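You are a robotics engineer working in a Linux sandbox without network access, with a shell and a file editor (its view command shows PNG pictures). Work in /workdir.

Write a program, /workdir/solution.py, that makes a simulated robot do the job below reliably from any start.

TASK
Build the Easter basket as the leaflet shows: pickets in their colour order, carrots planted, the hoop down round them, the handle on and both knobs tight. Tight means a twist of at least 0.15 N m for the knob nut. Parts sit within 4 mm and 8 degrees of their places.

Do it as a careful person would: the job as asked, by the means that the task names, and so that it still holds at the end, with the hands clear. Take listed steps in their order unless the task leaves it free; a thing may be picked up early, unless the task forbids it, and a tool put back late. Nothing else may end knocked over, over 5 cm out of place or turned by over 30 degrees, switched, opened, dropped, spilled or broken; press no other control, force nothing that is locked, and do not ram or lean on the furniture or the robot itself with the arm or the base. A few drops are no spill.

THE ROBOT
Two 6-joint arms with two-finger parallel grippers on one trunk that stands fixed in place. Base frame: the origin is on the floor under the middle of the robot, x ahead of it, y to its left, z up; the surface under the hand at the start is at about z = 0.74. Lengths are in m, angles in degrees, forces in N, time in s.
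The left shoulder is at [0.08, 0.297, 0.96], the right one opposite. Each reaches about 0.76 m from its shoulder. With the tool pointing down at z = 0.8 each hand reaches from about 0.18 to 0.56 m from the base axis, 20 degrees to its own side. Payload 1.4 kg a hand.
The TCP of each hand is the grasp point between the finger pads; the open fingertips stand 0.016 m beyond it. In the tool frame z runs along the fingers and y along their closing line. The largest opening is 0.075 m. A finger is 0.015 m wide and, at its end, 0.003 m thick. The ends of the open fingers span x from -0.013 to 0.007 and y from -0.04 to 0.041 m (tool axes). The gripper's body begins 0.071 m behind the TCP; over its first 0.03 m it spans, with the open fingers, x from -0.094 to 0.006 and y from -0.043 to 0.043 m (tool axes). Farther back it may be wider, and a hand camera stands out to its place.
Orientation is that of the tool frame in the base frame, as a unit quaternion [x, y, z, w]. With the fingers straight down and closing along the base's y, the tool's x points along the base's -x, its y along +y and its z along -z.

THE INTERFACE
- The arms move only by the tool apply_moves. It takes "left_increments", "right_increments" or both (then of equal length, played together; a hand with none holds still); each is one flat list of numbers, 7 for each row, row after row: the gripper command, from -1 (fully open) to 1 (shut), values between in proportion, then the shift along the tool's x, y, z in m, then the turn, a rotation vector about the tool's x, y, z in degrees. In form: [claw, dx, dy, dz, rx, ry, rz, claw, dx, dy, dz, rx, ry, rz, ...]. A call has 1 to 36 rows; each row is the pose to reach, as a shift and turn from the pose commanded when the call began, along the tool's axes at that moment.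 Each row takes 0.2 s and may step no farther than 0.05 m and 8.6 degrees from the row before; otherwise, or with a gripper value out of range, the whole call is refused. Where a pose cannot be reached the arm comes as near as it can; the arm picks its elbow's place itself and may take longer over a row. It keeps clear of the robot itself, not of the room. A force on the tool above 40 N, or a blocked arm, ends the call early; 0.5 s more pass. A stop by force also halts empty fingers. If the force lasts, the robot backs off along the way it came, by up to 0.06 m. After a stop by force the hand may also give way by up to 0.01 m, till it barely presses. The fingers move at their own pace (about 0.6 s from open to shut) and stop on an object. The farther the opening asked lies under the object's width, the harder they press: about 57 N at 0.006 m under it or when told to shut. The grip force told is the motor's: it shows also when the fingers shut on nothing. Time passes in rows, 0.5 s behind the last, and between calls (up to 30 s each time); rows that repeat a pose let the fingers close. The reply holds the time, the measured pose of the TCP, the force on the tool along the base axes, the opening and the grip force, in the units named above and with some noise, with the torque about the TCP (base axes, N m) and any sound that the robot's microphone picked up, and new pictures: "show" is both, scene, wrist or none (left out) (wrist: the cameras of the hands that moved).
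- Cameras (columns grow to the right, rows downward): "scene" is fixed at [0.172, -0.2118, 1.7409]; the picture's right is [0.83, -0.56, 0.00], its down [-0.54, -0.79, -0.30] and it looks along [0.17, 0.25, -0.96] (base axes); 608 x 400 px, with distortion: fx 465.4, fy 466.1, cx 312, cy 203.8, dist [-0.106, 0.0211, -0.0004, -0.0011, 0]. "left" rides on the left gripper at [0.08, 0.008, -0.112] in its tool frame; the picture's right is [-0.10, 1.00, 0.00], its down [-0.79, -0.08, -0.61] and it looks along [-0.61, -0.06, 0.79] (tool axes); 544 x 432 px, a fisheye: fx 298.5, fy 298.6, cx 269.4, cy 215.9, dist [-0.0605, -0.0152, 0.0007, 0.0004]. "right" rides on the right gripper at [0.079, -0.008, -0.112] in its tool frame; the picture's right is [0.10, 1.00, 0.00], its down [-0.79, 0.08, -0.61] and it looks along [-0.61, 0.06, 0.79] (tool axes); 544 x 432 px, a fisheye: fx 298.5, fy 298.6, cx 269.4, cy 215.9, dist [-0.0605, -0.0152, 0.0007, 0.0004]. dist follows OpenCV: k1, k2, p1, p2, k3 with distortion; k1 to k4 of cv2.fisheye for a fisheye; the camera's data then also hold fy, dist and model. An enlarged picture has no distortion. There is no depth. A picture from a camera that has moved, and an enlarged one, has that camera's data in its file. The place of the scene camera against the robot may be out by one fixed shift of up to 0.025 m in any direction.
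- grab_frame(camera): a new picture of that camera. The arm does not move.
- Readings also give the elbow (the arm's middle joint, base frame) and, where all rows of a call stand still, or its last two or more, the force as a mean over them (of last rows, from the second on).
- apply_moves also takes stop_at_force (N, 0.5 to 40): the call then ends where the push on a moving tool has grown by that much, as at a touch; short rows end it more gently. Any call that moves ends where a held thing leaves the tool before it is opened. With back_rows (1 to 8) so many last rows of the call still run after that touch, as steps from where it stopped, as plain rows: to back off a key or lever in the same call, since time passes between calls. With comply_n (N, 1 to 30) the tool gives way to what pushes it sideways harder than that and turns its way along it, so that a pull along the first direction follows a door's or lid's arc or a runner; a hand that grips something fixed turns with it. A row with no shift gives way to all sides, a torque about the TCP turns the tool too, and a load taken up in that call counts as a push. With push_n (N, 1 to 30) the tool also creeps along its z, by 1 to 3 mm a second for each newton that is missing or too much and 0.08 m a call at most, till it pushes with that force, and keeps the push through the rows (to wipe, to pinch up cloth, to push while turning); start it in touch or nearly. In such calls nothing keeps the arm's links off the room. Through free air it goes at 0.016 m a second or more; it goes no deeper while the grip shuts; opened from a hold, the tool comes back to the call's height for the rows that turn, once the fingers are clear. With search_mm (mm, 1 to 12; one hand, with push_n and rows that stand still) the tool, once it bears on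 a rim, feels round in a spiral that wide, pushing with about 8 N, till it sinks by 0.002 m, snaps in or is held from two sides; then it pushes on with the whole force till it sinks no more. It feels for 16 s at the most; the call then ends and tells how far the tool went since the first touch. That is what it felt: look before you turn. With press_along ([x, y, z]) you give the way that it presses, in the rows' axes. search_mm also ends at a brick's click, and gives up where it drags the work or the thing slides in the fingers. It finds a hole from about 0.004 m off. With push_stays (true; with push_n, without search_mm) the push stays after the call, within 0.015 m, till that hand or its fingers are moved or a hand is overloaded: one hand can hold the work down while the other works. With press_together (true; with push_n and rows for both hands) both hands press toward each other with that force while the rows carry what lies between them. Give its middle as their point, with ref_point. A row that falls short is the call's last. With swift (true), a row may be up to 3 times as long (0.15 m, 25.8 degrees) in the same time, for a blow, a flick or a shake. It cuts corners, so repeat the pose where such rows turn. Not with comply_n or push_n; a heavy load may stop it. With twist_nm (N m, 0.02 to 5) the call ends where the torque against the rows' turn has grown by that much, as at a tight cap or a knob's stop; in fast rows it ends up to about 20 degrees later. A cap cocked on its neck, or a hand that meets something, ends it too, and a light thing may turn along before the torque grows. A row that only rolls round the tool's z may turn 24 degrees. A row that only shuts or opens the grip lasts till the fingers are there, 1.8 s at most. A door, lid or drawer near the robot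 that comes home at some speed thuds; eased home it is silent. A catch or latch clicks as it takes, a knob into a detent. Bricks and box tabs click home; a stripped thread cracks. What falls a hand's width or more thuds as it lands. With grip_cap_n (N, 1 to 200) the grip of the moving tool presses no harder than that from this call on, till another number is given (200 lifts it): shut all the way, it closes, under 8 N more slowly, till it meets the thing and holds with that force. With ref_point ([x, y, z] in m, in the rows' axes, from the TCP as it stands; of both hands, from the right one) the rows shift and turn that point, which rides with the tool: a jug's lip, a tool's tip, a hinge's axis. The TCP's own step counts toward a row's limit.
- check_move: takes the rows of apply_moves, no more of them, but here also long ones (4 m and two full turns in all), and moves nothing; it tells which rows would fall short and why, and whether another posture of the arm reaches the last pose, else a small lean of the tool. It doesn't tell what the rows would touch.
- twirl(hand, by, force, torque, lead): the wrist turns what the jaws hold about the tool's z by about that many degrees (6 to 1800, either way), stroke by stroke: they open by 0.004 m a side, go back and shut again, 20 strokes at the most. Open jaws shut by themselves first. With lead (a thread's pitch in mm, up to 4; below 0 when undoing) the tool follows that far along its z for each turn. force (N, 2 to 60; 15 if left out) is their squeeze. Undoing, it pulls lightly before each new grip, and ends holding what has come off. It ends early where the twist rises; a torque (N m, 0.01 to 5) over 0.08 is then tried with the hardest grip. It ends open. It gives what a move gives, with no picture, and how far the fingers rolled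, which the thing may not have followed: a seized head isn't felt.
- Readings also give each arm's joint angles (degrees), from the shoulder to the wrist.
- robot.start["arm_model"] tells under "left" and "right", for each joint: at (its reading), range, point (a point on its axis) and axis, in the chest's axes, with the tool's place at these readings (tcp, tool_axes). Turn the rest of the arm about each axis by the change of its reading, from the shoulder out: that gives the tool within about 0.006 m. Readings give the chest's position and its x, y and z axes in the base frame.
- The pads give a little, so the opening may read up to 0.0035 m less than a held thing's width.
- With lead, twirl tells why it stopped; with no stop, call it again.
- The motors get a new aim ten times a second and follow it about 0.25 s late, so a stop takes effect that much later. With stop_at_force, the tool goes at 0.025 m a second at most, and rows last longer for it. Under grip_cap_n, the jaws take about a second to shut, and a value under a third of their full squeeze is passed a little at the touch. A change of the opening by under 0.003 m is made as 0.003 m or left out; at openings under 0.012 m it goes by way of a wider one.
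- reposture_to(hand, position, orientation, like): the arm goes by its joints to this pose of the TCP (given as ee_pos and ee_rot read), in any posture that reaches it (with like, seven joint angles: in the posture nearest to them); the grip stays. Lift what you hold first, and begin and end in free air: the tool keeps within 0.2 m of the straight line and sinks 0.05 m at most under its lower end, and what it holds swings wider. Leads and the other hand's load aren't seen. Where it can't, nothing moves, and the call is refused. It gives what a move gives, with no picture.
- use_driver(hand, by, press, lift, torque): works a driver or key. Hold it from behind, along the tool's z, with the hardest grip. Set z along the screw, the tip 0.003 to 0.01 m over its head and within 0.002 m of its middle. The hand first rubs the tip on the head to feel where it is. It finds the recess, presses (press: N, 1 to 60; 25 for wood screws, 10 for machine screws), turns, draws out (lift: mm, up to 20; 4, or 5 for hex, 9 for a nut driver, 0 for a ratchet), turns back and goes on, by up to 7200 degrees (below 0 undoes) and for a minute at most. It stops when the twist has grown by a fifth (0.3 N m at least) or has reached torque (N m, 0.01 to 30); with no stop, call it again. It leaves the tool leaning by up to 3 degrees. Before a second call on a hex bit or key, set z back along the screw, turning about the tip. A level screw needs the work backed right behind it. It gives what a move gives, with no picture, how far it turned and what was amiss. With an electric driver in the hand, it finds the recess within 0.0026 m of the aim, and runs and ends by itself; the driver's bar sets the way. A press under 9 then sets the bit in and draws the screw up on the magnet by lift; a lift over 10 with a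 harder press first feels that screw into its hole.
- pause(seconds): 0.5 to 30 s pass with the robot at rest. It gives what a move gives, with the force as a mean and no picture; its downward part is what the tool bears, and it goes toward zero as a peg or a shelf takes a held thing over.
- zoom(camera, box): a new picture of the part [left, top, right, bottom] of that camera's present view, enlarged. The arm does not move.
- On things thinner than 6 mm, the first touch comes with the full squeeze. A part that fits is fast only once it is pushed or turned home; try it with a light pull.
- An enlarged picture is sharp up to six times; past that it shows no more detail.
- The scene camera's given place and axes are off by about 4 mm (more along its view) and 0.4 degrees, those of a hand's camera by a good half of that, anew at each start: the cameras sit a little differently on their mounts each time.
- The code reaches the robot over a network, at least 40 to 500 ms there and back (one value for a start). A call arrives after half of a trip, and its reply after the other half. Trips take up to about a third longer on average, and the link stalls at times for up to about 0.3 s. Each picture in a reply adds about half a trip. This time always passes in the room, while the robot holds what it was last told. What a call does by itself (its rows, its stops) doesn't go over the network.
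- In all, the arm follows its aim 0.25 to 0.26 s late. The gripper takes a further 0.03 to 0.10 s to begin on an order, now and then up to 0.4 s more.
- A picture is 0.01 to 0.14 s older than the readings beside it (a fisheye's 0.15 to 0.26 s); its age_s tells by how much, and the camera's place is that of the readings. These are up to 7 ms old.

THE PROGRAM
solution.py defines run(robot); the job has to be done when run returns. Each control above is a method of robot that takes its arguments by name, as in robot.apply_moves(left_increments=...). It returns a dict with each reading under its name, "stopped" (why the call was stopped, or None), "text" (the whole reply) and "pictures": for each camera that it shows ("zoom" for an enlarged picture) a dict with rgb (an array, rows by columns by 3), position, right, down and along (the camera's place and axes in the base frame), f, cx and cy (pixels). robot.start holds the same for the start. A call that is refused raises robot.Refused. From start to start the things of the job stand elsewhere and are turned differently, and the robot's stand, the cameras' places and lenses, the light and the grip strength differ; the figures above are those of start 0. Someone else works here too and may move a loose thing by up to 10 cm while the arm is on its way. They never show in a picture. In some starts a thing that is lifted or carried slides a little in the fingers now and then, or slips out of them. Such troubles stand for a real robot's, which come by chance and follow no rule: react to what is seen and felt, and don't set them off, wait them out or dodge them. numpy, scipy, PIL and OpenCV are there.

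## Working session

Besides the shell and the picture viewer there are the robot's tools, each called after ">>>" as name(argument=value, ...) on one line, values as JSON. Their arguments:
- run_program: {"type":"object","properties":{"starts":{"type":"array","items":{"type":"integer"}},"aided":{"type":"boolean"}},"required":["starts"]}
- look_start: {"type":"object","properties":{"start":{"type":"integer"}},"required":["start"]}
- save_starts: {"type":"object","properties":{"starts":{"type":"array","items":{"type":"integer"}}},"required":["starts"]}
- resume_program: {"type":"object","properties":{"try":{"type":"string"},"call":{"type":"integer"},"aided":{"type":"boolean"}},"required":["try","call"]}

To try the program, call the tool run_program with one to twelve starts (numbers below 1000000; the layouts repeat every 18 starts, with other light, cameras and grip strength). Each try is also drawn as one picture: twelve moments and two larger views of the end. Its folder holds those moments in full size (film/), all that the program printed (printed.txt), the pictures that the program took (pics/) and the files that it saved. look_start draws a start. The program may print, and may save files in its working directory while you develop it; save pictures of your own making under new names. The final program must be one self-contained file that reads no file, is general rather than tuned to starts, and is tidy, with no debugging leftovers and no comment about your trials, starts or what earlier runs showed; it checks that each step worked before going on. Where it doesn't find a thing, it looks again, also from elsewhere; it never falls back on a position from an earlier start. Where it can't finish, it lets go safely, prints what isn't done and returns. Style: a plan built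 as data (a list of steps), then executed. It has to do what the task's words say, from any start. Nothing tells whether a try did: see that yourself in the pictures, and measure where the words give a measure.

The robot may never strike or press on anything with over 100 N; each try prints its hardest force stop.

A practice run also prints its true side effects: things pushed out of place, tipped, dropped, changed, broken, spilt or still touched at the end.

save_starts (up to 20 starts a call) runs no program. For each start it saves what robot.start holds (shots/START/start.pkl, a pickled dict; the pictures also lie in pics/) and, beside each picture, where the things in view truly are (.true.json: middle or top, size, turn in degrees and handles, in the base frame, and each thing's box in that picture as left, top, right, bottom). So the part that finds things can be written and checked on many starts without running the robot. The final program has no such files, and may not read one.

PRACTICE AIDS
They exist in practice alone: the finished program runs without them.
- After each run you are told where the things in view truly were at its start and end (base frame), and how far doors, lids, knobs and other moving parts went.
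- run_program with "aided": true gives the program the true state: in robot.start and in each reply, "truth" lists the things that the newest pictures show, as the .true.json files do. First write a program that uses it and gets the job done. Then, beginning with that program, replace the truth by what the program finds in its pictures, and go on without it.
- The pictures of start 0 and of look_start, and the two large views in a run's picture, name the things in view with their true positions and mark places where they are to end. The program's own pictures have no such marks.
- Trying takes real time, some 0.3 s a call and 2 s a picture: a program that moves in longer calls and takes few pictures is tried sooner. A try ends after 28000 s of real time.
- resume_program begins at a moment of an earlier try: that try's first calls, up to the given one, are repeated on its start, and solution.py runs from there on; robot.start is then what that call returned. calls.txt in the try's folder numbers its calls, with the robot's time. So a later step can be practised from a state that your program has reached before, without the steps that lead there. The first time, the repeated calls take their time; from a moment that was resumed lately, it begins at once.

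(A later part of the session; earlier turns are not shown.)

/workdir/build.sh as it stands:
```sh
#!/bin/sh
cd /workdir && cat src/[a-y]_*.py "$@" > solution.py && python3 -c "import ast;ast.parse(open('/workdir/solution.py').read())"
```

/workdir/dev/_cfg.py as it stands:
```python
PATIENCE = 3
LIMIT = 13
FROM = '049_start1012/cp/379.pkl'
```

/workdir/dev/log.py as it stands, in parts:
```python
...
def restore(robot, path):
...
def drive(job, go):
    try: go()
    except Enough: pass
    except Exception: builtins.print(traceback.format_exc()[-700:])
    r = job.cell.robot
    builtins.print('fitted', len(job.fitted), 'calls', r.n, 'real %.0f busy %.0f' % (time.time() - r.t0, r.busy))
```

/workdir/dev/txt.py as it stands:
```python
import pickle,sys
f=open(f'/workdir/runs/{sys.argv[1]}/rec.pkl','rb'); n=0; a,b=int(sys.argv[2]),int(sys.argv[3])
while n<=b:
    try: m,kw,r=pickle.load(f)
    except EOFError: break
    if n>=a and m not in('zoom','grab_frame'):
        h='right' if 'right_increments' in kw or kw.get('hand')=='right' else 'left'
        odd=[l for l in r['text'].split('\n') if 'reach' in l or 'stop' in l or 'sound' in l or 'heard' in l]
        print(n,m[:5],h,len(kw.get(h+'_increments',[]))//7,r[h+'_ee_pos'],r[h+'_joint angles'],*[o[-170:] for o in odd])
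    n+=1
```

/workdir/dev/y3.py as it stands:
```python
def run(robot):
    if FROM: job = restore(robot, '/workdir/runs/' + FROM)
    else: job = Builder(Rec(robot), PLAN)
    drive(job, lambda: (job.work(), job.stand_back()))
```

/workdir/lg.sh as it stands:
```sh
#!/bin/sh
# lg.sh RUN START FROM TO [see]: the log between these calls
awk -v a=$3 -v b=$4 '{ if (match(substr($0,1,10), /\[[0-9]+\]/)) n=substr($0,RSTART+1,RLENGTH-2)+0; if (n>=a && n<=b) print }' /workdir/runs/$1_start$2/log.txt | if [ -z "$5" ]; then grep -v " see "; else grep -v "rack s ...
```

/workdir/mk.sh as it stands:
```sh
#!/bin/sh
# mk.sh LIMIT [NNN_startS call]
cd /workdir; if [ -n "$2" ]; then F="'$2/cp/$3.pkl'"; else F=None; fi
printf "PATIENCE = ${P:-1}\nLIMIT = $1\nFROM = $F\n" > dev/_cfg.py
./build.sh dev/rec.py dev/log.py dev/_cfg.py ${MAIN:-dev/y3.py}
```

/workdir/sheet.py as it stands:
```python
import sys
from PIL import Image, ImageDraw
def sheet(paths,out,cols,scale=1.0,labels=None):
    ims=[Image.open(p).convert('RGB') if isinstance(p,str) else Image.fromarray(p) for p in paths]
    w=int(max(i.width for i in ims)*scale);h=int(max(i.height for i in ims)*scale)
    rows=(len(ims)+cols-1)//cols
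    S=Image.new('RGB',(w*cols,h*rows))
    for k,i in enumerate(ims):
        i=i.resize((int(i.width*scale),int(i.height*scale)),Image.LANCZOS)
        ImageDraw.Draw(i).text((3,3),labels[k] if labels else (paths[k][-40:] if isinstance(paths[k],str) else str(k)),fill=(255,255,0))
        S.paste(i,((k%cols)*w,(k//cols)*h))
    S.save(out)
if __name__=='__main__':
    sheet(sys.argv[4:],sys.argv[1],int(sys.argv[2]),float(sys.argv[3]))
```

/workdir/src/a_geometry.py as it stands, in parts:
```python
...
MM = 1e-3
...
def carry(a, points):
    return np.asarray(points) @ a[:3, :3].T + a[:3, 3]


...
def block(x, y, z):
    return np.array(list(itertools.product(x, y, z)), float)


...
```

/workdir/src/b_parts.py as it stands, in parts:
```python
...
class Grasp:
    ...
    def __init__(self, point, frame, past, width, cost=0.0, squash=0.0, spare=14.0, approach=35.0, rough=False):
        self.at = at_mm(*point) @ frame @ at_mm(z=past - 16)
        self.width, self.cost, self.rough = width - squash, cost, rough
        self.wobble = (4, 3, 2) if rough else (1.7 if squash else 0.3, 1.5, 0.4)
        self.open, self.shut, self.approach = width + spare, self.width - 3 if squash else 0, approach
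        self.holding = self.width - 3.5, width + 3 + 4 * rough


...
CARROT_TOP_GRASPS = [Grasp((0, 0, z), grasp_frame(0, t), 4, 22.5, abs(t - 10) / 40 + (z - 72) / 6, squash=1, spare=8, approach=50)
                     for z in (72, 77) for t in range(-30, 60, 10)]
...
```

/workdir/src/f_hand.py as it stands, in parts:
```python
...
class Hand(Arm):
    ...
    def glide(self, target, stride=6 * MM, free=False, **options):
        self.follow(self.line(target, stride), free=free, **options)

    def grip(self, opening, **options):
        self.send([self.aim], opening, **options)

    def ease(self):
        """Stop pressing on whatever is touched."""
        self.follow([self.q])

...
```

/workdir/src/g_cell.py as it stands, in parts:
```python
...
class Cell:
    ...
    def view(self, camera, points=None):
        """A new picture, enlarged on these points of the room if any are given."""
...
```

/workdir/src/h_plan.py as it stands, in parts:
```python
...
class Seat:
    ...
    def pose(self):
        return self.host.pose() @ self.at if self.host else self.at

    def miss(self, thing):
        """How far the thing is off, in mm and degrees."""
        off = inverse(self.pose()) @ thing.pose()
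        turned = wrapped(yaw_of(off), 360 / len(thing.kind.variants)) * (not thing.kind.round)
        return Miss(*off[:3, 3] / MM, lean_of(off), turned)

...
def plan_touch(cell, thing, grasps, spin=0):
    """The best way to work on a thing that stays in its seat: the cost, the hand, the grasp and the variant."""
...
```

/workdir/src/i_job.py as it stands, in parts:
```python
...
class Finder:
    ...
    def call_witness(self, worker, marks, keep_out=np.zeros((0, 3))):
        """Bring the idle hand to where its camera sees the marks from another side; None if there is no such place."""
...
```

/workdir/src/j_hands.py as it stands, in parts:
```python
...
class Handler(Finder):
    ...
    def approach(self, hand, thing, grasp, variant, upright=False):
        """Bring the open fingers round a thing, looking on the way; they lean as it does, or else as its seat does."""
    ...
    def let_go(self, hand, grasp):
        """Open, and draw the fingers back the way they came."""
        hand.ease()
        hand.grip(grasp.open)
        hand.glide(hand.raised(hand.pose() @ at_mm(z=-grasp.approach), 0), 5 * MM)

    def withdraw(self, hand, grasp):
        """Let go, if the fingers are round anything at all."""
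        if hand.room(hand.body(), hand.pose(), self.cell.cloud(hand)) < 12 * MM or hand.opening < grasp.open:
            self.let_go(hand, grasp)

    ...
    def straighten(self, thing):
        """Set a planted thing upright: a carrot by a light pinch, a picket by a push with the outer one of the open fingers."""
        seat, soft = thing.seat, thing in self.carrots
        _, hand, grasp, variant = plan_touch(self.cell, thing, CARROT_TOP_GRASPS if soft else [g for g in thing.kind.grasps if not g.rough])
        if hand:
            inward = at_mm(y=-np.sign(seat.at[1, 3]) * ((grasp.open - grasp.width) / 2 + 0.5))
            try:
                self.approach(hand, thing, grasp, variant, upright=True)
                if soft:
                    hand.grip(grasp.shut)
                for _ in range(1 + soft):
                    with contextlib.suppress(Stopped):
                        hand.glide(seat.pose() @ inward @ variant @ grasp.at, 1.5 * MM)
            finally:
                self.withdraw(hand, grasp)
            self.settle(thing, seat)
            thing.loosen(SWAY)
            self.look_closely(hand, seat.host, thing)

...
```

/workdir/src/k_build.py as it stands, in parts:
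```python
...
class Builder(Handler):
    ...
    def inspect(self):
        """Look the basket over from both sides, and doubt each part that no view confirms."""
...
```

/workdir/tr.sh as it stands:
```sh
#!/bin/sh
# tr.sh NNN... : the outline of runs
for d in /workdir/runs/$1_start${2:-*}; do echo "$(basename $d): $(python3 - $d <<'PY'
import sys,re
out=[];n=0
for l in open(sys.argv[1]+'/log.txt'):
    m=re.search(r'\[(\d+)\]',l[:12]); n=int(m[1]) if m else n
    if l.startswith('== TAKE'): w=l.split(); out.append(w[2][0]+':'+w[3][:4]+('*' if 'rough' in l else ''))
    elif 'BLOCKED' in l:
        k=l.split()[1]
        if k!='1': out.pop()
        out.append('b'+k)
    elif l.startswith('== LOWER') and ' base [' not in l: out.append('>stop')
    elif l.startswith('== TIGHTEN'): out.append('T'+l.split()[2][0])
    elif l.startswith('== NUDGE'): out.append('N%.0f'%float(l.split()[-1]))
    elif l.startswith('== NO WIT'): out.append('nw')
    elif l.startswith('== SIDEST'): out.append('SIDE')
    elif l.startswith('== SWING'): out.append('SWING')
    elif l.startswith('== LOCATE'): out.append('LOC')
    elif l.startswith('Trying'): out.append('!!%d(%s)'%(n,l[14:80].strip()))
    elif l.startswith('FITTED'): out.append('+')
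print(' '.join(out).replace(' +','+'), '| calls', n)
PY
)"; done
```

```bash
cd /workdir && cat > dev/y7.py <<'EOF'
def run(robot):
    job = restore(robot, '/workdir/runs/' + FROM)
    def go():
        job.inspect()
        c = max(job.carrots, key=lambda c: c.seat.miss(c).lean); seat = c.seat
        _, hand, grasp, variant = plan_touch(job.cell, c, CARROT_TOP_GRASPS)
        job.approach(hand, c, grasp, variant, upright=True)
        marks = carry(seat.pose(), block((-30, 30), (-30, 30), (0, 110)) * MM)
        w = job.call_witness(hand, carry(seat.pose(), [(0, 0, 0.09)]))
        def snap(tag):
            for h in filter(None, (hand, w)):
                v = job.cell.view(h.name, marks)
                cv2.imwrite('s_%s_%s.png' % (h.name, tag), np.clip(v.rgb[..., ::-1] * 1.25, 0, 255).astype(np.uint8))
        snap('0')
        hand.grip(grasp.shut); snap('1')
        hand.glide(seat.pose() @ variant @ grasp.at, 1.5 * MM); snap('2')
        with contextlib.suppress(Stopped): hand.grip(23.5)
        snap('3')
        hand.grip(30); snap('4')
        job.withdraw(hand, grasp); snap('5')
    drive(job, go)
EOF
MAIN=dev/y7.py ./mk.sh 13 049_start1012 379
```

```text
(no output)
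```

>>> resume_program(try="049_start1012", call=379)

```text
start 1012: the program ran to its end; ended at 661 s after 33 calls; force stops 0; side effects: none; picture: runs/058_start1012/film.png
truly, at the start (base frame, m): basket base middle [0.549, 0.055, 0.816], turned -81.0 degrees; pink picket middle [0.566, 0.301, 0.791], turned -89.0 degrees; yellow picket middle [0.523, 0.248, 0.791], turned -89.0 degrees; blue picket middle [0.478, 0.3, 0.791], turned -89.0 degrees; lilac picket middle [0.61, 0.302, 0.791], turned -89.0 degrees; lilac picket middle [0.567, 0.249, 0.791], turned -89.0 degrees; blue picket middle [0.522, 0.3, 0.791], turned -89.0 degrees; yellow picket middle [0.479, 0.248, 0.791], turned -89.0 degrees; pink picket middle [0.611, 0.25, 0.791], turned -89.0 degrees; felt carrot middle [0.355, 0.264, 0.798], turned -100.0 degrees; felt carrot middle [0.345, 0.209, 0.798], turned -100.0 degrees; felt carrot middle [0.336, 0.153, 0.798], turned -100.0 degrees; basket hoop middle [0.45, -0.167, 0.747], turned 72.0 degrees; basket handle middle [0.421, 0.102, 0.757], turned -91.0 degrees; knob nut middle [0.638, -0.08, 0.752], turned 84.0 degrees; knob nut middle [0.334, 0.047, 0.752], turned 33.0 degrees
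truly, at the end (base frame, m): basket base middle [0.426, -0.138, 0.816], turned -90.0 degrees; pink picket middle [0.383, -0.091, 0.791], turned -90.0 degrees; yellow picket middle [0.383, -0.123, 0.791], turned 90.0 degrees; blue picket middle [0.383, -0.153, 0.791], turned -90.0 degrees; lilac picket middle [0.467, -0.091, 0.791], turned -90.0 degrees; lilac picket middle [0.383, -0.185, 0.791], turned 90.0 degrees; blue picket middle [0.467, -0.123, 0.791], turned -90.0 degrees; yellow picket middle [0.469, -0.154, 0.791], turned -90.0 degrees; pink picket middle [0.467, -0.185, 0.791], turned -90.0 degrees; felt carrot middle [0.426, -0.138, 0.798], turned -105.0 degrees; felt carrot middle [0.427, -0.098, 0.798], turned -147.0 degrees; felt carrot middle [0.426, -0.178, 0.798], turned -31.0 degrees; basket hoop middle [0.426, -0.138, 0.811], turned 90.0 degrees; basket handle middle [0.421, 0.102, 0.757], turned -91.0 degrees; knob nut middle [0.638, -0.08, 0.752], turned 84.0 degrees; knob nut middle [0.334, 0.047, 0.752], turned 33.0 degrees
fitted 11 calls 412 real 53 busy 49
```

```bash
cd /workdir && ./lg.sh 058 1012 386 420 | head -30; python3 sheet.py v/a.png 6 0.5 runs/058_start1012/s_*.png
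```

```text
[386] t637 l travel [0.25 0.45 1.] err [1. 0.7 -0.5 -0.2 -0.2 0.4] F [-1.5 -2.5 -2.6] w 75.0 0.1
[387] t638 r grip 30 F [-0.1 -0.5 -1.6] w 30.2 0.1
[388] t641 r travel [0.415 -0.127 0.876] err [-0.4 -0.3 1.8 0.2 -0. 0.3] F [-3. -0.7 -0.3] w 30.2 0.0
[390] t644 r glide z106.1 err [0.8 -0.3 0. 0.2 -0.2 -0.3] F [2.4 -0.1 0.4] w 30.2 0.0
[392] t646 r glide z89.5 err [-0.1 0.2 0. -0. -0.2 0.1] F [0. -1.2 0.6] w 30.2 0.1
[393] t650 l travel [0.317 -0.007 0.937] err [0.9 1.7 1.5 -0.4 0. -0.1] F [1.7 -1.1 0.9] w 75.0 0.0
[396] t651 r grip 18 F [-1.1 0.4 0.8] w 19.0 3.5
[399] t654 r glide z89.9 err [-2.3 -1.1 -0.3 -0.4 0.2 0.1] F [-2.6 -2.6 -0.3] w 18.7 3.1
[402] t655 r grip 24 F [-3.1 -2.1 0.3] w 23.8 0.0
[405] t656 r grip 30 F [-2.1 -1.5 -0.3] w 29.7 0.0
[409] t658 r grip 30 F [-1.5 -0.4 0.6] w 29.7 0.0
[410] t661 r glide z136.8 err [1.1 -0.8 -2.8 -0.2 0.1 0.2] F [-0.6 0.8 -2.7] w 29.7 0.1
```

View /workdir/v/a.png

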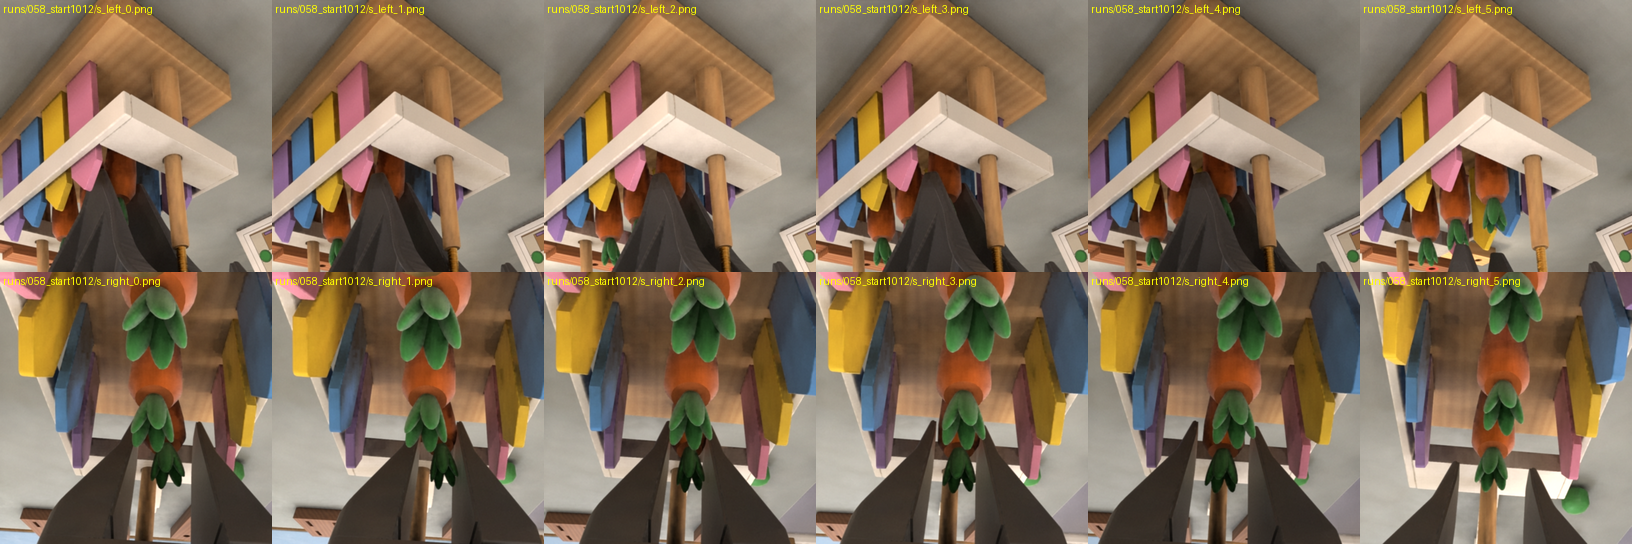

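```bash
cd /workdir && python3 - <<'EOF'
import sys
sys.path.insert(0,'dev'); from ed import sub
sub('b','''        self.open, self.shut, self.approach = width + spare, self.width - 3 if squash else 0, approach
''','''        self.open, self.shut, self.approach = width + spare, self.width - 3 if squash else 0, approach
        self.slack = width + 1.5 if squash else 0
''')
sub('j','''        """Open, and draw the fingers back the way they came."""
        hand.ease()
        hand.grip(grasp.open)
''','''        """Open, first just enough for a soft thing to come to rest, and draw the fingers back the way they came."""
        hand.ease()
        if hand.opening < grasp.slack:
            hand.grip(grasp.slack)
        hand.grip(grasp.open)
''')
sub('j','''                if soft:
                    hand.grip(grasp.shut)
                for _ in range(1 + soft):
                    with contextlib.suppress(Stopped):
                        hand.glide(''','''                for _ in range(1 + soft):
                    with contextlib.suppress(Stopped):
                        if soft:
                            hand.grip(grasp.shut)
                        hand.glide(''')
EOF
P=3 ./mk.sh 13 049_start1018 409
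```

```text
(no output)
```

>>> resume_program(try="049_start1018", call=409)

```text
start 1018: the program ran to its end; ended at 1227 s after 137 calls; force stops 0; side effects: none; picture: runs/059_start1018/film.png
truly, at the start (base frame, m): basket base middle [0.545, 0.052, 0.816], turned -57.0 degrees; pink picket middle [0.604, 0.276, 0.791], turned -105.0 degrees; yellow picket middle [0.548, 0.237, 0.791], turned -105.0 degrees; blue picket middle [0.519, 0.299, 0.791], turned -105.0 degrees; lilac picket middle [0.647, 0.264, 0.791], turned -105.0 degrees; lilac picket middle [0.591, 0.226, 0.791], turned -105.0 degrees; blue picket middle [0.562, 0.287, 0.791], turned -105.0 degrees; yellow picket middle [0.506, 0.248, 0.791], turned -105.0 degrees; pink picket middle [0.633, 0.214, 0.791], turned -105.0 degrees; felt carrot middle [0.359, 0.303, 0.798], turned -83.0 degrees; felt carrot middle [0.366, 0.248, 0.798], turned -83.0 degrees; felt carrot middle [0.372, 0.192, 0.798], turned -83.0 degrees; basket hoop middle [0.575, -0.201, 0.747], turned 50.0 degrees; basket handle middle [0.389, -0.004, 0.757], turned 73.0 degrees; knob nut middle [0.307, -0.196, 0.752], turned 85.0 degrees; knob nut middle [0.411, -0.13, 0.752], turned -145.0 degrees
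truly, at the end (base frame, m): basket base middle [0.508, -0.162, 0.816], turned -90.0 degrees; pink picket middle [0.548, -0.208, 0.791], turned 90.0 degrees; yellow picket middle [0.55, -0.177, 0.791], turned 90.0 degrees; blue picket middle [0.467, -0.178, 0.791], turned -90.0 degrees; lilac picket middle [0.549, -0.115, 0.792], turned 90.0 degrees; lilac picket middle [0.465, -0.209, 0.791], turned -90.0 degrees; blue picket middle [0.55, -0.147, 0.791], turned 90.0 degrees; yellow picket middle [0.464, -0.147, 0.791], turned 90.0 degrees; pink picket middle [0.467, -0.116, 0.791], turned 90.0 degrees; felt carrot middle [0.507, -0.122, 0.798], turned -147.0 degrees; felt carrot middle [0.507, -0.162, 0.798], turned -105.0 degrees; felt carrot middle [0.508, -0.202, 0.798], turned 136.0 degrees; basket hoop middle [0.507, -0.162, 0.811], turned 90.0 degrees; basket handle middle [0.507, -0.162, 0.892], turned -89.0 degrees; knob nut middle [0.307, -0.196, 0.752], turned 85.0 degrees; knob nut middle [0.411, -0.13, 0.752], turned -145.0 degrees
fitted 13 calls 546 real 275 busy 253
```

```bash
cd /workdir && ./tr.sh 059; P=4 ./mk.sh 99; cp -r src bak/ctx12b
```

```text
059_start1018: N-5+ N5 r:hoop+ r:base >stop r:hand+ | calls 546
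```

>>> run_program(starts=[1039,1035,1030,1036,1031,1043])

```text
start 1039: the program ran to its end; ended at 1483 s after 904 calls; force stops 0; side effects: none; picture: runs/060_start1039/film.png
truly, at the start (base frame, m): basket base middle [0.513, 0.085, 0.816], turned 90.0 degrees; pink picket middle [0.422, 0.348, 0.791], turned -80.0 degrees; yellow picket middle [0.388, 0.289, 0.791], turned -80.0 degrees; blue picket middle [0.336, 0.333, 0.791], turned -80.0 degrees; lilac picket middle [0.466, 0.355, 0.791], turned -80.0 degrees; lilac picket middle [0.431, 0.296, 0.791], turned -80.0 degrees; blue picket middle [0.379, 0.34, 0.791], turned -80.0 degrees; yellow picket middle [0.345, 0.281, 0.791], turned -80.0 degrees; pink picket middle [0.475, 0.304, 0.791], turned -80.0 degrees; felt carrot middle [0.266, 0.338, 0.798], turned -102.0 degrees; felt carrot middle [0.255, 0.283, 0.798], turned -102.0 degrees; felt carrot middle [0.243, 0.228, 0.798], turned -102.0 degrees; basket hoop middle [0.302, -0.022, 0.747], turned 81.0 degrees; basket handle middle [0.191, -0.047, 0.757], turned -83.0 degrees; knob nut middle [0.376, 0.152, 0.752], turned 85.0 degrees; knob nut middle [0.417, -0.166, 0.752], turned -143.0 degrees
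truly, at the end (base frame, m): basket base middle [0.482, 0.131, 0.816], turned 81.0 degrees; pink picket middle [0.518, 0.078, 0.791], turned 81.0 degrees; yellow picket middle [0.52, 0.11, 0.791], turned 81.0 degrees; blue picket middle [0.527, 0.14, 0.791], turned -99.0 degrees; lilac picket middle [0.435, 0.091, 0.791], turned 81.0 degrees; lilac picket middle [0.532, 0.17, 0.791], turned -99.0 degrees; blue picket middle [0.44, 0.122, 0.791], turned -99.0 degrees; yellow picket middle [0.445, 0.152, 0.791], turned -99.0 degrees; pink picket middle [0.449, 0.183, 0.791], turned 81.0 degrees; felt carrot middle [0.476, 0.091, 0.798], turned -12.0 degrees; felt carrot middle [0.482, 0.131, 0.798], turned 171.0 degrees; felt carrot middle [0.488, 0.17, 0.798], turned -113.0 degrees; basket hoop middle [0.483, 0.13, 0.811], turned 81.0 degrees; basket handle middle [0.482, 0.13, 0.892], turned 82.0 degrees; knob nut middle [0.47, 0.054, 0.894], turned 162.0 degrees; knob nut middle [0.494, 0.208, 0.894], turned -119.0 degrees
fitted 15 calls 904 real 1904 busy 1726

start 1035: the program ran to its end; ended at 1510 s after 858 calls; force stops 0; side effects: none; picture: runs/060_start1035/film.png
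truly, at the start (base frame, m): basket base middle [0.551, 0.002, 0.816], turned 164.0 degrees; pink picket middle [0.594, 0.229, 0.791], turned -93.0 degrees; yellow picket middle [0.547, 0.179, 0.791], turned -93.0 degrees; blue picket middle [0.506, 0.234, 0.791], turned -93.0 degrees; lilac picket middle [0.638, 0.227, 0.791], turned -93.0 degrees; lilac picket middle [0.591, 0.177, 0.791], turned -93.0 degrees; blue picket middle [0.55, 0.231, 0.791], turned -93.0 degrees; yellow picket middle [0.503, 0.182, 0.791], turned -93.0 degrees; pink picket middle [0.635, 0.175, 0.791], turned -93.0 degrees; felt carrot middle [0.386, 0.233, 0.798], turned -105.0 degrees; felt carrot middle [0.372, 0.179, 0.798], turned -105.0 degrees; felt carrot middle [0.358, 0.124, 0.798], turned -105.0 degrees; basket hoop middle [0.586, -0.237, 0.747], turned 77.0 degrees; basket handle middle [0.385, -0.017, 0.757], turned -96.0 degrees; knob nut middle [0.412, -0.232, 0.752], turned 147.0 degrees; knob nut middle [0.294, -0.177, 0.752], turned -81.0 degrees
truly, at the end (base frame, m): basket base middle [0.488, -0.183, 0.816], turned -63.0 degrees; pink picket middle [0.546, -0.206, 0.792], turned -63.0 degrees; yellow picket middle [0.532, -0.178, 0.792], turned -63.0 degrees; blue picket middle [0.459, -0.215, 0.791], turned -63.0 degrees; lilac picket middle [0.505, -0.122, 0.791], turned -63.0 degrees; lilac picket middle [0.473, -0.243, 0.791], turned -63.0 degrees; blue picket middle [0.518, -0.15, 0.792], turned -63.0 degrees; yellow picket middle [0.445, -0.188, 0.791], turned -63.0 degrees; pink picket middle [0.431, -0.16, 0.791], turned -63.0 degrees; felt carrot middle [0.506, -0.219, 0.798], turned -123.0 degrees; felt carrot middle [0.47, -0.148, 0.798], turned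 -122.0 degrees; felt carrot middle [0.488, -0.183, 0.798], turned -109.0 degrees; basket hoop middle [0.489, -0.183, 0.811], turned 117.0 degrees; basket handle middle [0.49, -0.184, 0.892], turned -63.0 degrees; knob nut middle [0.453, -0.114, 0.894], turned 101.0 degrees; knob nut middle [0.524, -0.253, 0.894], turned -175.0 degrees
fitted 15 calls 858 real 1845 busy 1698

start 1030: the program ran to its end; ended at 1531 s after 848 calls; force stops 0; side effects: none; picture: runs/060_start1030/film.png
truly, at the start (base frame, m): basket base middle [0.549, 0.055, 0.816], turned -81.0 degrees; pink picket middle [0.566, 0.301, 0.791], turned -89.0 degrees; yellow picket middle [0.523, 0.248, 0.791], turned -89.0 degrees; blue picket middle [0.478, 0.3, 0.791], turned -89.0 degrees; lilac picket middle [0.61, 0.302, 0.791], turned -89.0 degrees; lilac picket middle [0.567, 0.249, 0.791], turned -89.0 degrees; blue picket middle [0.522, 0.3, 0.791], turned -89.0 degrees; yellow picket middle [0.479, 0.248, 0.791], turned -89.0 degrees; pink picket middle [0.611, 0.25, 0.791], turned -89.0 degrees; felt carrot middle [0.355, 0.264, 0.798], turned -100.0 degrees; felt carrot middle [0.345, 0.209, 0.798], turned -100.0 degrees; felt carrot middle [0.336, 0.153, 0.798], turned -100.0 degrees; basket hoop middle [0.45, -0.167, 0.747], turned 72.0 degrees; basket handle middle [0.421, 0.102, 0.757], turned -91.0 degrees; knob nut middle [0.638, -0.08, 0.752], turned 84.0 degrees; knob nut middle [0.334, 0.047, 0.752], turned 33.0 degrees
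truly, at the end (base frame, m): basket base middle [0.394, -0.109, 0.816], turned -119.0 degrees; pink picket middle [0.379, -0.047, 0.791], turned -119.0 degrees; yellow picket middle [0.364, -0.074, 0.791], turned 61.0 degrees; blue picket middle [0.349, -0.101, 0.791], turned -119.0 degrees; lilac picket middle [0.454, -0.089, 0.791], turned -119.0 degrees; lilac picket middle [0.334, -0.128, 0.791], turned 61.0 degrees; blue picket middle [0.439, -0.116, 0.791], turned -119.0 degrees; yellow picket middle [0.424, -0.143, 0.791], turned -119.0 degrees; pink picket middle [0.407, -0.169, 0.791], turned -119.0 degrees; felt carrot middle [0.375, -0.143, 0.798], turned -90.0 degrees; felt carrot middle [0.414, -0.074, 0.798], turned 152.0 degrees; felt carrot middle [0.394, -0.108, 0.798], turned 47.0 degrees; basket hoop middle [0.395, -0.108, 0.811], turned 61.0 degrees; basket handle middle [0.394, -0.108, 0.892], turned -119.0 degrees; knob nut middle [0.432, -0.041, 0.894], turned 81.0 degrees; knob nut middle [0.356, -0.177, 0.894], turned 91.0 degrees
fitted 15 calls 848 real 1795 busy 1666

start 1036: the program ran to its end; ended at 231 s after 98 calls; force stops 0; side effects: none; picture: runs/060_start1036/film.png
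truly, at the start (base frame, m): basket base middle [0.545, 0.052, 0.816], turned -57.0 degrees; pink picket middle [0.604, 0.276, 0.791], turned -105.0 degrees; yellow picket middle [0.548, 0.237, 0.791], turned -105.0 degrees; blue picket middle [0.519, 0.299, 0.791], turned -105.0 degrees; lilac picket middle [0.647, 0.264, 0.791], turned -105.0 degrees; lilac picket middle [0.591, 0.226, 0.791], turned -105.0 degrees; blue picket middle [0.562, 0.287, 0.791], turned -105.0 degrees; yellow picket middle [0.506, 0.248, 0.791], turned -105.0 degrees; pink picket middle [0.633, 0.214, 0.791], turned -105.0 degrees; felt carrot middle [0.359, 0.303, 0.798], turned -83.0 degrees; felt carrot middle [0.366, 0.248, 0.798], turned -83.0 degrees; felt carrot middle [0.372, 0.192, 0.798], turned -83.0 degrees; basket hoop middle [0.575, -0.201, 0.747], turned 50.0 degrees; basket handle middle [0.389, -0.004, 0.757], turned 73.0 degrees; knob nut middle [0.307, -0.196, 0.752], turned 85.0 degrees; knob nut middle [0.411, -0.13, 0.752], turned -145.0 degrees
truly, at the end (base frame, m): basket base middle [0.493, 0.023, 0.816], turned -90.0 degrees; pink picket middle [0.605, 0.276, 0.791], turned -105.0 degrees; yellow picket middle [0.549, 0.237, 0.791], turned -105.0 degrees; blue picket middle [0.471, -0.03, 0.762], turned -179.0 degrees; lilac picket middle [0.647, 0.264, 0.791], turned -105.0 degrees; lilac picket middle [0.447, -0.024, 0.791], turned -90.0 degrees; blue picket middle [0.562, 0.287, 0.791], turned -105.0 degrees; yellow picket middle [0.506, 0.248, 0.791], turned -105.0 degrees; pink picket middle [0.634, 0.214, 0.791], turned -105.0 degrees; felt carrot middle [0.359, 0.303, 0.798], turned -83.0 degrees; felt carrot middle [0.366, 0.248, 0.798],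 turned -83.0 degrees; felt carrot middle [0.372, 0.192, 0.798], turned -83.0 degrees; basket hoop middle [0.575, -0.201, 0.747], turned 50.0 degrees; basket handle middle [0.389, -0.004, 0.757], turned 73.0 degrees; knob nut middle [0.307, -0.196, 0.752], turned 85.0 degrees; knob nut middle [0.411, -0.13, 0.752], turned -145.0 degrees
fitted 1 calls 98 real 261 busy 184

start 1031: the program ran to its end; ended at 1264 s after 640 calls; force stops 1, the hardest at 55 N; side effects: none; picture: runs/060_start1031/film.png
truly, at the start (base frame, m): basket base middle [0.408, 0.045, 0.816], turned 169.0 degrees; pink picket middle [0.416, 0.229, 0.791], turned -91.0 degrees; yellow picket middle [0.371, 0.177, 0.791], turned -91.0 degrees; blue picket middle [0.328, 0.23, 0.791], turned -91.0 degrees; lilac picket middle [0.46, 0.228, 0.791], turned -91.0 degrees; lilac picket middle [0.415, 0.177, 0.791], turned -91.0 degrees; blue picket middle [0.372, 0.229, 0.791], turned -91.0 degrees; yellow picket middle [0.327, 0.178, 0.791], turned -91.0 degrees; pink picket middle [0.459, 0.176, 0.791], turned -91.0 degrees; felt carrot middle [0.256, 0.259, 0.798], turned -92.0 degrees; felt carrot middle [0.254, 0.203, 0.798], turned -92.0 degrees; felt carrot middle [0.253, 0.147, 0.798], turned -92.0 degrees; basket hoop middle [0.458, -0.19, 0.747], turned 99.0 degrees; basket handle middle [0.216, -0.117, 0.757], turned 104.0 degrees; knob nut middle [0.272, 0.023, 0.752], turned -2.0 degrees; knob nut middle [0.349, -0.157, 0.752], turned -154.0 degrees
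truly, at the end (base frame, m): basket base middle [0.241, -0.135, 0.816], turned 89.0 degrees; pink picket middle [0.201, -0.088, 0.791], turned -91.0 degrees; yellow picket middle [0.281, -0.152, 0.791], turned -91.0 degrees; blue picket middle [0.197, -0.15, 0.791], turned -91.0 degrees; lilac picket middle [0.197, -0.181, 0.791], turned -90.0 degrees; lilac picket middle [0.282, -0.09, 0.791], turned -91.0 degrees; blue picket middle [0.282, -0.121, 0.791], turned -91.0 degrees; yellow picket middle [0.2, -0.119, 0.791], turned -91.0 degrees; pink picket middle [0.28, -0.183, 0.791], turned -91.0 degrees; felt carrot middle [0.24, -0.136, 0.798], turned 165.0 degrees; felt carrot middle [0.237, -0.093, 0.798], turned 120.0 degrees; felt carrot middle [0.239, -0.176, 0.798], turned 44.0 degrees; basket hoop middle [0.24, -0.136, 0.811], turned -91.0 degrees; basket handle middle [0.24, -0.136, 0.892], turned 89.0 degrees; knob nut middle [0.272, 0.023, 0.752], turned -2.0 degrees; knob nut middle [0.239, -0.213, 0.894], turned -82.0 degrees
fitted 13 calls 640 real 1450 busy 1328

start 1043: the program ran to its end; ended at 1276 s after 767 calls; force stops 0; side effects: none; picture: runs/060_start1043/film.png
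truly, at the start (base frame, m): basket base middle [0.543, 0.13, 0.816], turned 168.0 degrees; pink picket middle [0.561, 0.307, 0.791], turned -98.0 degrees; yellow picket middle [0.51, 0.261, 0.791], turned -98.0 degrees; blue picket middle [0.474, 0.319, 0.791], turned -98.0 degrees; lilac picket middle [0.605, 0.3, 0.791], turned -98.0 degrees; lilac picket middle [0.554, 0.255, 0.791], turned -98.0 degrees; blue picket middle [0.517, 0.313, 0.791], turned -98.0 degrees; yellow picket middle [0.467, 0.267, 0.791], turned -98.0 degrees; pink picket middle [0.597, 0.249, 0.791], turned -98.0 degrees; felt carrot middle [0.357, 0.225, 0.798], turned -87.0 degrees; felt carrot middle [0.36, 0.169, 0.798], turned -87.0 degrees; felt carrot middle [0.362, 0.113, 0.798], turned -87.0 degrees; basket hoop middle [0.503, -0.161, 0.747], turned 0.0 degrees; basket handle middle [0.3, 0.035, 0.757], turned -94.0 degrees; knob nut middle [0.299, -0.124, 0.752], turned 29.0 degrees; knob nut middle [0.622, -0.01, 0.752], turned 65.0 degrees
truly, at the end (base frame, m): basket base middle [0.405, -0.032, 0.816], turned -101.0 degrees; pink picket middle [0.371, 0.022, 0.791], turned -101.0 degrees; yellow picket middle [0.442, -0.055, 0.791], turned -101.0 degrees; blue picket middle [0.359, -0.039, 0.791], turned -101.0 degrees; lilac picket middle [0.455, 0.006, 0.791], turned -101.0 degrees; lilac picket middle [0.354, -0.07, 0.791], turned -101.0 degrees; blue picket middle [0.45, -0.025, 0.791], turned 79.0 degrees; yellow picket middle [0.365, -0.009, 0.791], turned -101.0 degrees; pink picket middle [0.436, -0.085, 0.791], turned -101.0 degrees; felt carrot middle [0.412, 0.008, 0.798], turned -159.0 degrees; felt carrot middle [0.398, -0.071, 0.798], turned -41.0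 degrees; felt carrot middle [0.405, -0.032, 0.798], turned 80.0 degrees; basket hoop middle [0.405, -0.032, 0.811], turned 80.0 degrees; basket handle middle [0.404, -0.033, 0.892], turned -101.0 degrees; knob nut middle [0.39, -0.109, 0.894], turned -56.0 degrees; knob nut middle [0.419, 0.044, 0.894], turned 103.0 degrees
fitted 15 calls 767 real 1548 busy 1423
```

```bash
cd /workdir; ./tr.sh 060; ./lg.sh 060 1036 55 98 | head -70
```

```text
060_start1030: l:base >stop l:lila b1+ l:blue+ l:yell+ l:pink+ nw l:carr b1+ l:carr+ nw l:carr nw+ nw nw l:pink* b1+ l:yell nw+ l:blue nw+ l:lila* >stop b1 l:lila nw b1+ N6 N6 N5 l:hoop+ nw l:base >stop nw r:hand+ r:knob Tr+ r:knob Tr+ | calls 848
060_start1031: l:lila b1+ l:blue+ l:yell b3+ l:pink+ nw r:carr+ l:carr+ nw nw l:carr nw+ nw l:pink nw+ l:yell nw+ l:blue nw+ l:lila nw b1+ nw nw N7 r:hoop+ nw l:base >stop l:hand+ r:knob Tr+ r:hand !!618(the handle is not where it was.) !!623(the handle is not where it was.) !!628(the handle is not where it was.) !!633(the handle is not where it was.) >stop | calls 640
060_start1035: l:base >stop l:lila*+ l:blue+ l:yell+ l:pink* >stop l:pink+ nw l:carr+ l:carr+ nw r:carr nw b2+ nw l:pink* >stop b1 l:pink+ l:yell b1+ l:blue nw b1+ l:lila* >stop l:lila nw b2+ N3 N6 r:hoop+ r:base >stop r:hand+ r:knob Tr+ r:knob Tr+ | calls 858
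060_start1036: l:base >stop l:lila*+ l:blue !!73(the left arm stopped: stopped in row 24 (left hand): the held thin) LOC l:blue !!83(the blue picket is not where it was.) LOC l:blue !!90(the blue picket is not where it was.) LOC l:blue !!97(the blue picket is not where it was.) | calls 98
060_start1039: l:base >stop l:pink+ l:yell+ l:blue+ l:lila+ l:carr+ l:carr+ r:carr+ l:lila+ l:blue b20 !!322(the blue picket does not go down.) >stop b1 l:blue b1+ l:yell+ l:pink b1+ nw nw N5 l:hoop b1+ !!470(the yellow picket is not where it was.) LOC SWING SWING SWING l:hand+ l:knob Tl+ l:knob Tl+ !!891(the blue picket is not where it was.) LOC | calls 904
060_start1043: l:base >stop l:pink+ l:yell+ l:blue+ l:lila+ nw l:carr+ l:carr+ nw l:carr+ nw l:lila* b1+ l:blue+ l:yell b1+ l:pink* >stop l:pink+ r:hoop+ r:base >stop r:hand b2+ r:knob Tr+ r:knob !!625(the right arm stopped: it fell short.) Tl+ | calls 767
[56] t104 l glide z76.0 err [-1.1 -0.2 1.8 -0.2 -0.1 0.3] F [-0.5 -1.1 0.6] w 24.0 52.1
[57] t106 l glide z69.0 err [-0.6 -0.1 2. -0. 0. -0.2] F [0.2 -0.2 3.] w 24.0 51.7
 miss [-0.2 0.6 -1. 0.1 0.2]
[59] t107 l grip 39 F [0.3 -0.2 -0.6] w 39.0 0.0
[60] t110 l glide z104.1 err [-0.3 1.5 -0.2 -0.2 -0. -0.1] F [2.7 -1.4 -1.] w 39.0 0.1
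FITTED ('lilac picket', array([-0.2, 0.3, -0.6, 2.5, -0.2]))
CHECKPOINT 61 fitted 1 real 133
== TAKE left blue picket tilt 10 [0.52 0.295 0.746]
[62] t115 r travel [0.25 -0.45 1.] err [1.2 0.9 1.1 -0.1 -0.2 -0.1] F [2.1 -0.4 -1.3] w 75.0 0.1
[63] t122 l travel [0.522 0.302 0.866] err [1.6 -0.7 -0.5 -0.4 0.1 0.] F [0.7 -0.7 1.9] w 19.0 0.1
[65] t124 l glide z106.4 err [0.5 1.7 0.6 -0.2 0.1 -0.1] F [0.2 -0.1 1.1] w 19.0 0.0
[67] t126 l glide z88.6 err [0.2 -0.2 0.6 -0.2 0.2 0.1] F [2.1 0.6 0.] w 19.0 0.0
[69] t128 l glide z88.6 err [-1.3 -1.2 0.7 -0.1 0.1 0.2] F [5.5 -0.4 -0.1] w 19.0 0.0
[70] t129 l grip 0 F [-0.8 -0.1 -0.1] w 4.3 51.4
[71] t131 l glide z116.1 err [-0.3 0.2 0.6 -0. 0. 0.] F [-1.6 -0.2 -1.8] w 4.3 52.3
== LOWER left blue picket base [0.45 0.004 0.747]
 [73] apply_moves stopped in row 24 (left hand): the held thing left the tool; the commanded pose is now the measured one heard: thud | stop
Trying again: the left arm stopped: stopped in row 24 (left hand): the held thing left the tool; the commanded pose is now the measured one.
[75] t140 l grip 19 F [-3.8 2.3 -1.6] w 19.0 0.1
[76] t142 l glide z202.6 err [-1.6 -1.5 3.5 -0.1 -0.1 -0.1] F [2.1 -1.7 0.] w 19.0 0.1
== LOCATE blue picket [0.451 0.023 0.866]
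[77] t143 l glide z211.7 err [0.9 -0.1 0.3 -0.2 -0.2 0.] F [-0.7 0.5 0.] w 19.0 0.1
[78] t144 l glide z217.5 err [-0.3 0.6 -0.1 -0.1 -0. -0.1] F [-5.4 4.5 -2.9] w 19.0 0.0
[80] t150 l travel [0.25 0.45 1.] err [1.6 -0.6 0.6 0.1 -0.6 0.2] F [2.1 1.7 1.3] w 19.0 0.2
 found at [0.47 -0.003 0.785] lean 0
CHECKPOINT 81 fitted 1 real 170
== TAKE left blue picket tilt 30 [0.47 -0.003 0.74]
[82] t167 l travel [0.469 0.018 0.853] err [-0.3 1.8 -2.4 -0. 0.3 -0.3] F [1.2 -0.8 1.8] w 19.0 0.1
Trying again: the blue picket is not where it was.
== LOCATE blue picket [0.47 -0.003 0.785]
[84] t170 l glide z164.1 err [-0.9 0.9 -1.7 0. 0.1 -0.2] F [1.6 -0.5 -1.3] w 19.0 0.0
[85] t171 l glide z215.2 err [-1.1 0.4 -1.4 0.3 0.2 -0.] F [-4.8 1.8 -1.6] w 19.0 0.0
[87] t177 l travel [0.25 0.45 1.] err [0.6 -3. -0.3 0. -0.3 0.2] F [2.4 1. 0.6] w 19.0 0.1
 found at [0.469 -0.003 0.785] lean 0
CHECKPOINT 88 fitted 1 real 202
== TAKE left blue picket tilt 30 [0.469 -0.003 0.74]
[89] t196 l travel [0.469 0.018 0.853] err [0.9 1.8 -0.5 -0.2 0.3 -0.6] F [-1. 0.4 1.3] w 19.0 0.1
Trying again: the blue picket is not where it was.
== LOCATE blue picket [0.469 -0.004 0.785]
[91] t198 l glide z164.9 err [-1.6 1.2 -2.1 0.2 0.3 -0.2] F [-3.1 0.7 -2.7] w 19.0 0.2
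[92] t200 l glide z214.8 err [-0.7 0.3 -2.1 0.3 0.2 -0.1] F [-6.1 3.6 -2.2] w 19.0 0.1
[94] t206 l travel [0.25 0.45 1.] err [-0.5 -0.7 0.5 0.2 -0.3 0.4] F [2.1 1.4 1.2] w 19.0 0.1
 found at [0.469 -0.004 0.785] lean 0
CHECKPOINT 95 fitted 1 real 236
== TAKE left blue picket tilt 30 [0.469 -0.004 0.74]
[96] t224 l travel [0.469 0.017 0.853] err [0.6 2.3 -0.4 -0.2 0.1 -0.1] F [0. 0. 0.4] w 19.0 0.0
Trying again: the blue picket is not where it was.
[98] t231 l travel [0.25 0.45 1.] err [0.4 -0.7 1.2 0.2 -0.1 0.2] F [3.7 2.3 2.] w 19.0 0.0
```

```bash
cd /workdir && ls runs/060_start1036/ov | tail -12 | tr '\n' ' '; python3 sheet.py v/a.png 3 0.7 runs/060_start1036/ov/079.jpg runs/060_start1036/ov/081.jpg runs/060_start1036/ov/083.jpg; sed -n '/^def likely_poses/,$p' src/c_sight.py
```

```text
066.jpg 068.jpg 072.jpg 079.jpg 081.jpg 083.jpg 086.jpg 088.jpg 090.jpg 093.jpg 095.jpg 097.jpg def likely_poses(view, camera, kind, rests, allowed, count=4):
    """Where in the allowed part of AREA the paint in a view best suits a thing that lies in one of these ways."""
    mask, back, margin = cv2.GaussianBlur(view.painted(kind.paint), (0, 0), 1.2), inverse(camera), 32

    @functools.lru_cache(maxsize=None)
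    def layer(level):
        points = carry(back, np.dstack([AREA, np.full(allowed.shape, TABLE + level * GRID)]))
        return np.pad(sampled(mask, view.project(points)) * view.shows(points), margin)

    best, poses, which = np.zeros(allowed.shape, np.float32), [], np.zeros(allowed.shape, int)
    for rest in rests:
        points, weights = stencil(kind, rest)
        period = 360 / len(kind.variants) if abs(rest[2, 2]) > 0.999 else 360
        for yaw in np.arange(0, period, 6 * MM / np.linalg.norm(points[:, :2], axis=1).max() / DEG):
            score = np.zeros_like(best)
            for (i, j, level), weight in zip(np.rint(carry(about("z", yaw), points) / GRID).astype(int), weights):
                score += float(weight) * layer(level)[margin + i:, margin + j:][:best.shape[0], :best.shape[1]]
            which[score > best], best = len(poses), np.maximum(best, score)
            poses.append(about("z", yaw) @ rest)
    best, found = best * allowed, []
    while len(found) < count and best.max() > 0.3:
        peak = np.unravel_index(best.argmax(), best.shape)
        found.append(shift(*AREA[peak], TABLE) @ poses[which[peak]])
        best[np.linalg.norm(AREA - AREA[peak], axis=-1) < 20 * MM] = 0
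    return found
```

View /workdir/v/a.png

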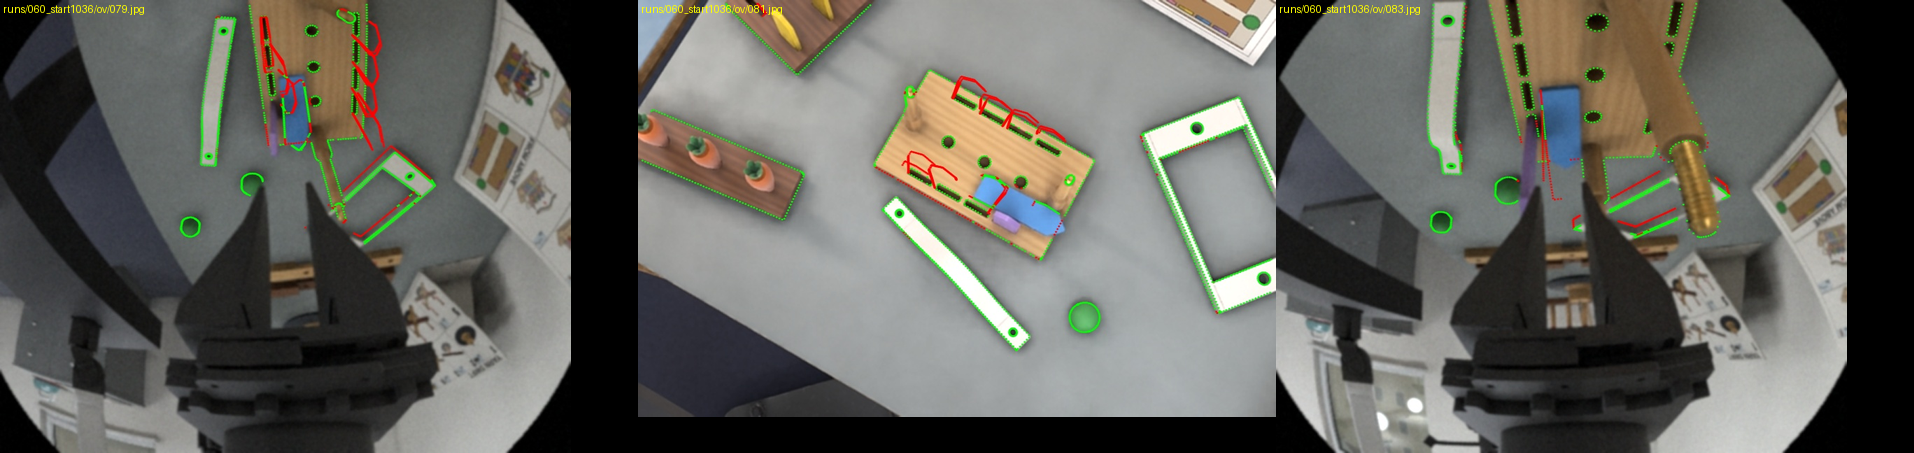

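```bash
cd /workdir && grep -l -E "thud|left the tool" runs/*/log.txt | while read f; do echo $f $(grep -c -E "thud|left the tool" $f) $(grep -m1 -E "thud|left the tool" $f | cut -c1-110); done; python3 dev/txt.py 060_start1036 72 74 | cut -c1-300 | head -40; for d in runs/0[3-6]*_start*; do echo -n "$(basename $d):$(grep -c '== TAKE' $d/log.txt 2>/dev/null) "; done
```

```text
runs/016_start5/log.txt 12 [167] apply_moves stopped in row 1 (left hand): the held thing left the tool; the commanded pose is now the
runs/051_start13/log.txt 1 [33] apply_moves stopped in row 1 (left hand): the held thing left the tool; the commanded pose is now the
runs/056_start1012/log.txt 4 [405] apply_moves stopped in row 3 (right hand): the held thing left the tool; the commanded pose is now th
runs/057_start1012/log.txt 4 [405] apply_moves stopped in row 1 (right hand): the held thing left the tool; the commanded pose is now th
runs/059_start1018/log.txt 1 [423] apply_moves stopped in row 1 (right hand): the held thing left the tool; the commanded pose is now th
runs/060_start1036/log.txt 2 [73] apply_moves stopped in row 24 (left hand): the held thing left the tool; the commanded pose is now the
73 apply left 29 [0.4508, 0.0247, 0.9034] [36.5, 53.2, 0.0, 43.6, 78.2, 81.7, -54.9] heard: thud stopped in row 24 (left hand): the held thing left the tool; the commanded pose is now the measured one
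74 apply left 1 [0.4507, 0.0246, 0.9043] [36.6, 53.3, 0.0, 43.3, 78.5, 81.7, -54.9]
036_start0:17 036_start11:14 036_start2:8 036_start3:10 036_start4:9 036_start8:4 037_start0:1 038_start0:1 039_start0:0 040_start0:0 041_start54:13 041_start57:18 041_start63:8 041_start67:13 042_start54:0 043_start54:0 044_start54:1 045_start54:2 046_start109:19 046_start110:17 046_start111:17 046_start112:17 046_start117:9 046_start121:13 049_start1010:15 049_start1012:15 049_start1017:22 049_start1018:17 049_start1021:16 049_start1024:21 050_start13:0 051_start13:0 052_start13:0 053_start13:0 054_start13:0 055_start1021:1 056_start1012:0 057_start1012:0 058_start1012:0 059_start1018:3 060_start1030:18 060_start1031:16 060_start1035:20 060_start1036:6 060_start1039:17 060_start1043:18 
```

```bash
cd /workdir && grep -n "FITTED\|CHECKPOINT\|LOCATE\|found at\|Trying\|TAKE\|apply_moves" runs/060_start1031/log.txt | tail -28 | cut -c1-220
```

```text
630:CHECKPOINT 267 fitted 10 real 608
631:== TAKE left lilac picket tilt 10 [0.422 0.178 0.746]
687:FITTED ('lilac picket', array([ 0. , -0.1, -0. ,  0.5,  0.2]))
706:CHECKPOINT 294 fitted 11 real 654
744:== TAKE right hoop tilt 10 [ 0.467 -0.19   0.739]
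809:FITTED ('hoop', array([ 0.2,  0.2, -0.5,  0.5, -0. ]))
832:CHECKPOINT 340 fitted 12 real 734
833:== TAKE left base tilt 0 [0.416 0.046 0.741]
915:== TAKE left handle tilt 5 [ 0.221 -0.115  0.74 ]
958:FITTED ('handle', array([-0.2, -0. ,  0.2,  0.4, -0.4]))
993:CHECKPOINT 396 fitted 13 real 885
994:== TAKE right knob nut tilt 5 [ 0.355 -0.154  0.739]
1237:FITTED ('knob nut', array([-0.5, -0.5,  0.1,  0.3, -0. ]))
1238:CHECKPOINT 606 fitted 13 real 1349
1239:== TAKE right handle tilt 25 [0.392 0.019 0.876]
1274:Trying again: the handle is not where it was.
1281:CHECKPOINT 621 fitted 13 real 1383
1290:Trying again: the handle is not where it was.
1297:CHECKPOINT 626 fitted 13 real 1399
1306:Trying again: the handle is not where it was.
1313:CHECKPOINT 631 fitted 13 real 1414
1322:Trying again: the handle is not where it was.
1324:   [634] apply_moves stopped in row 20 (right hand): the force on the tool passed its limit at 55 N (the readings are from after the stop); the commanded pose is now the measured one stops so far: 1, the hardest at 
1325:   [635] apply_moves stopped in row 3 (right hand): the force on the tool changed by as much as was asked; the commanded pose now lies on the row's line, as far along as the tool got stops so far: 1, the hardest at 
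1327:   [637] apply_moves None stops so far: 1, the hardest at 55 N
1328:   [638] apply_moves None stops so far: 1, the hardest at 55 N
1330:   [639] apply_moves None stops so far: 1, the hardest at 55 N
1332:   [640] apply_moves None stops so far: 1, the hardest at 55 N
```

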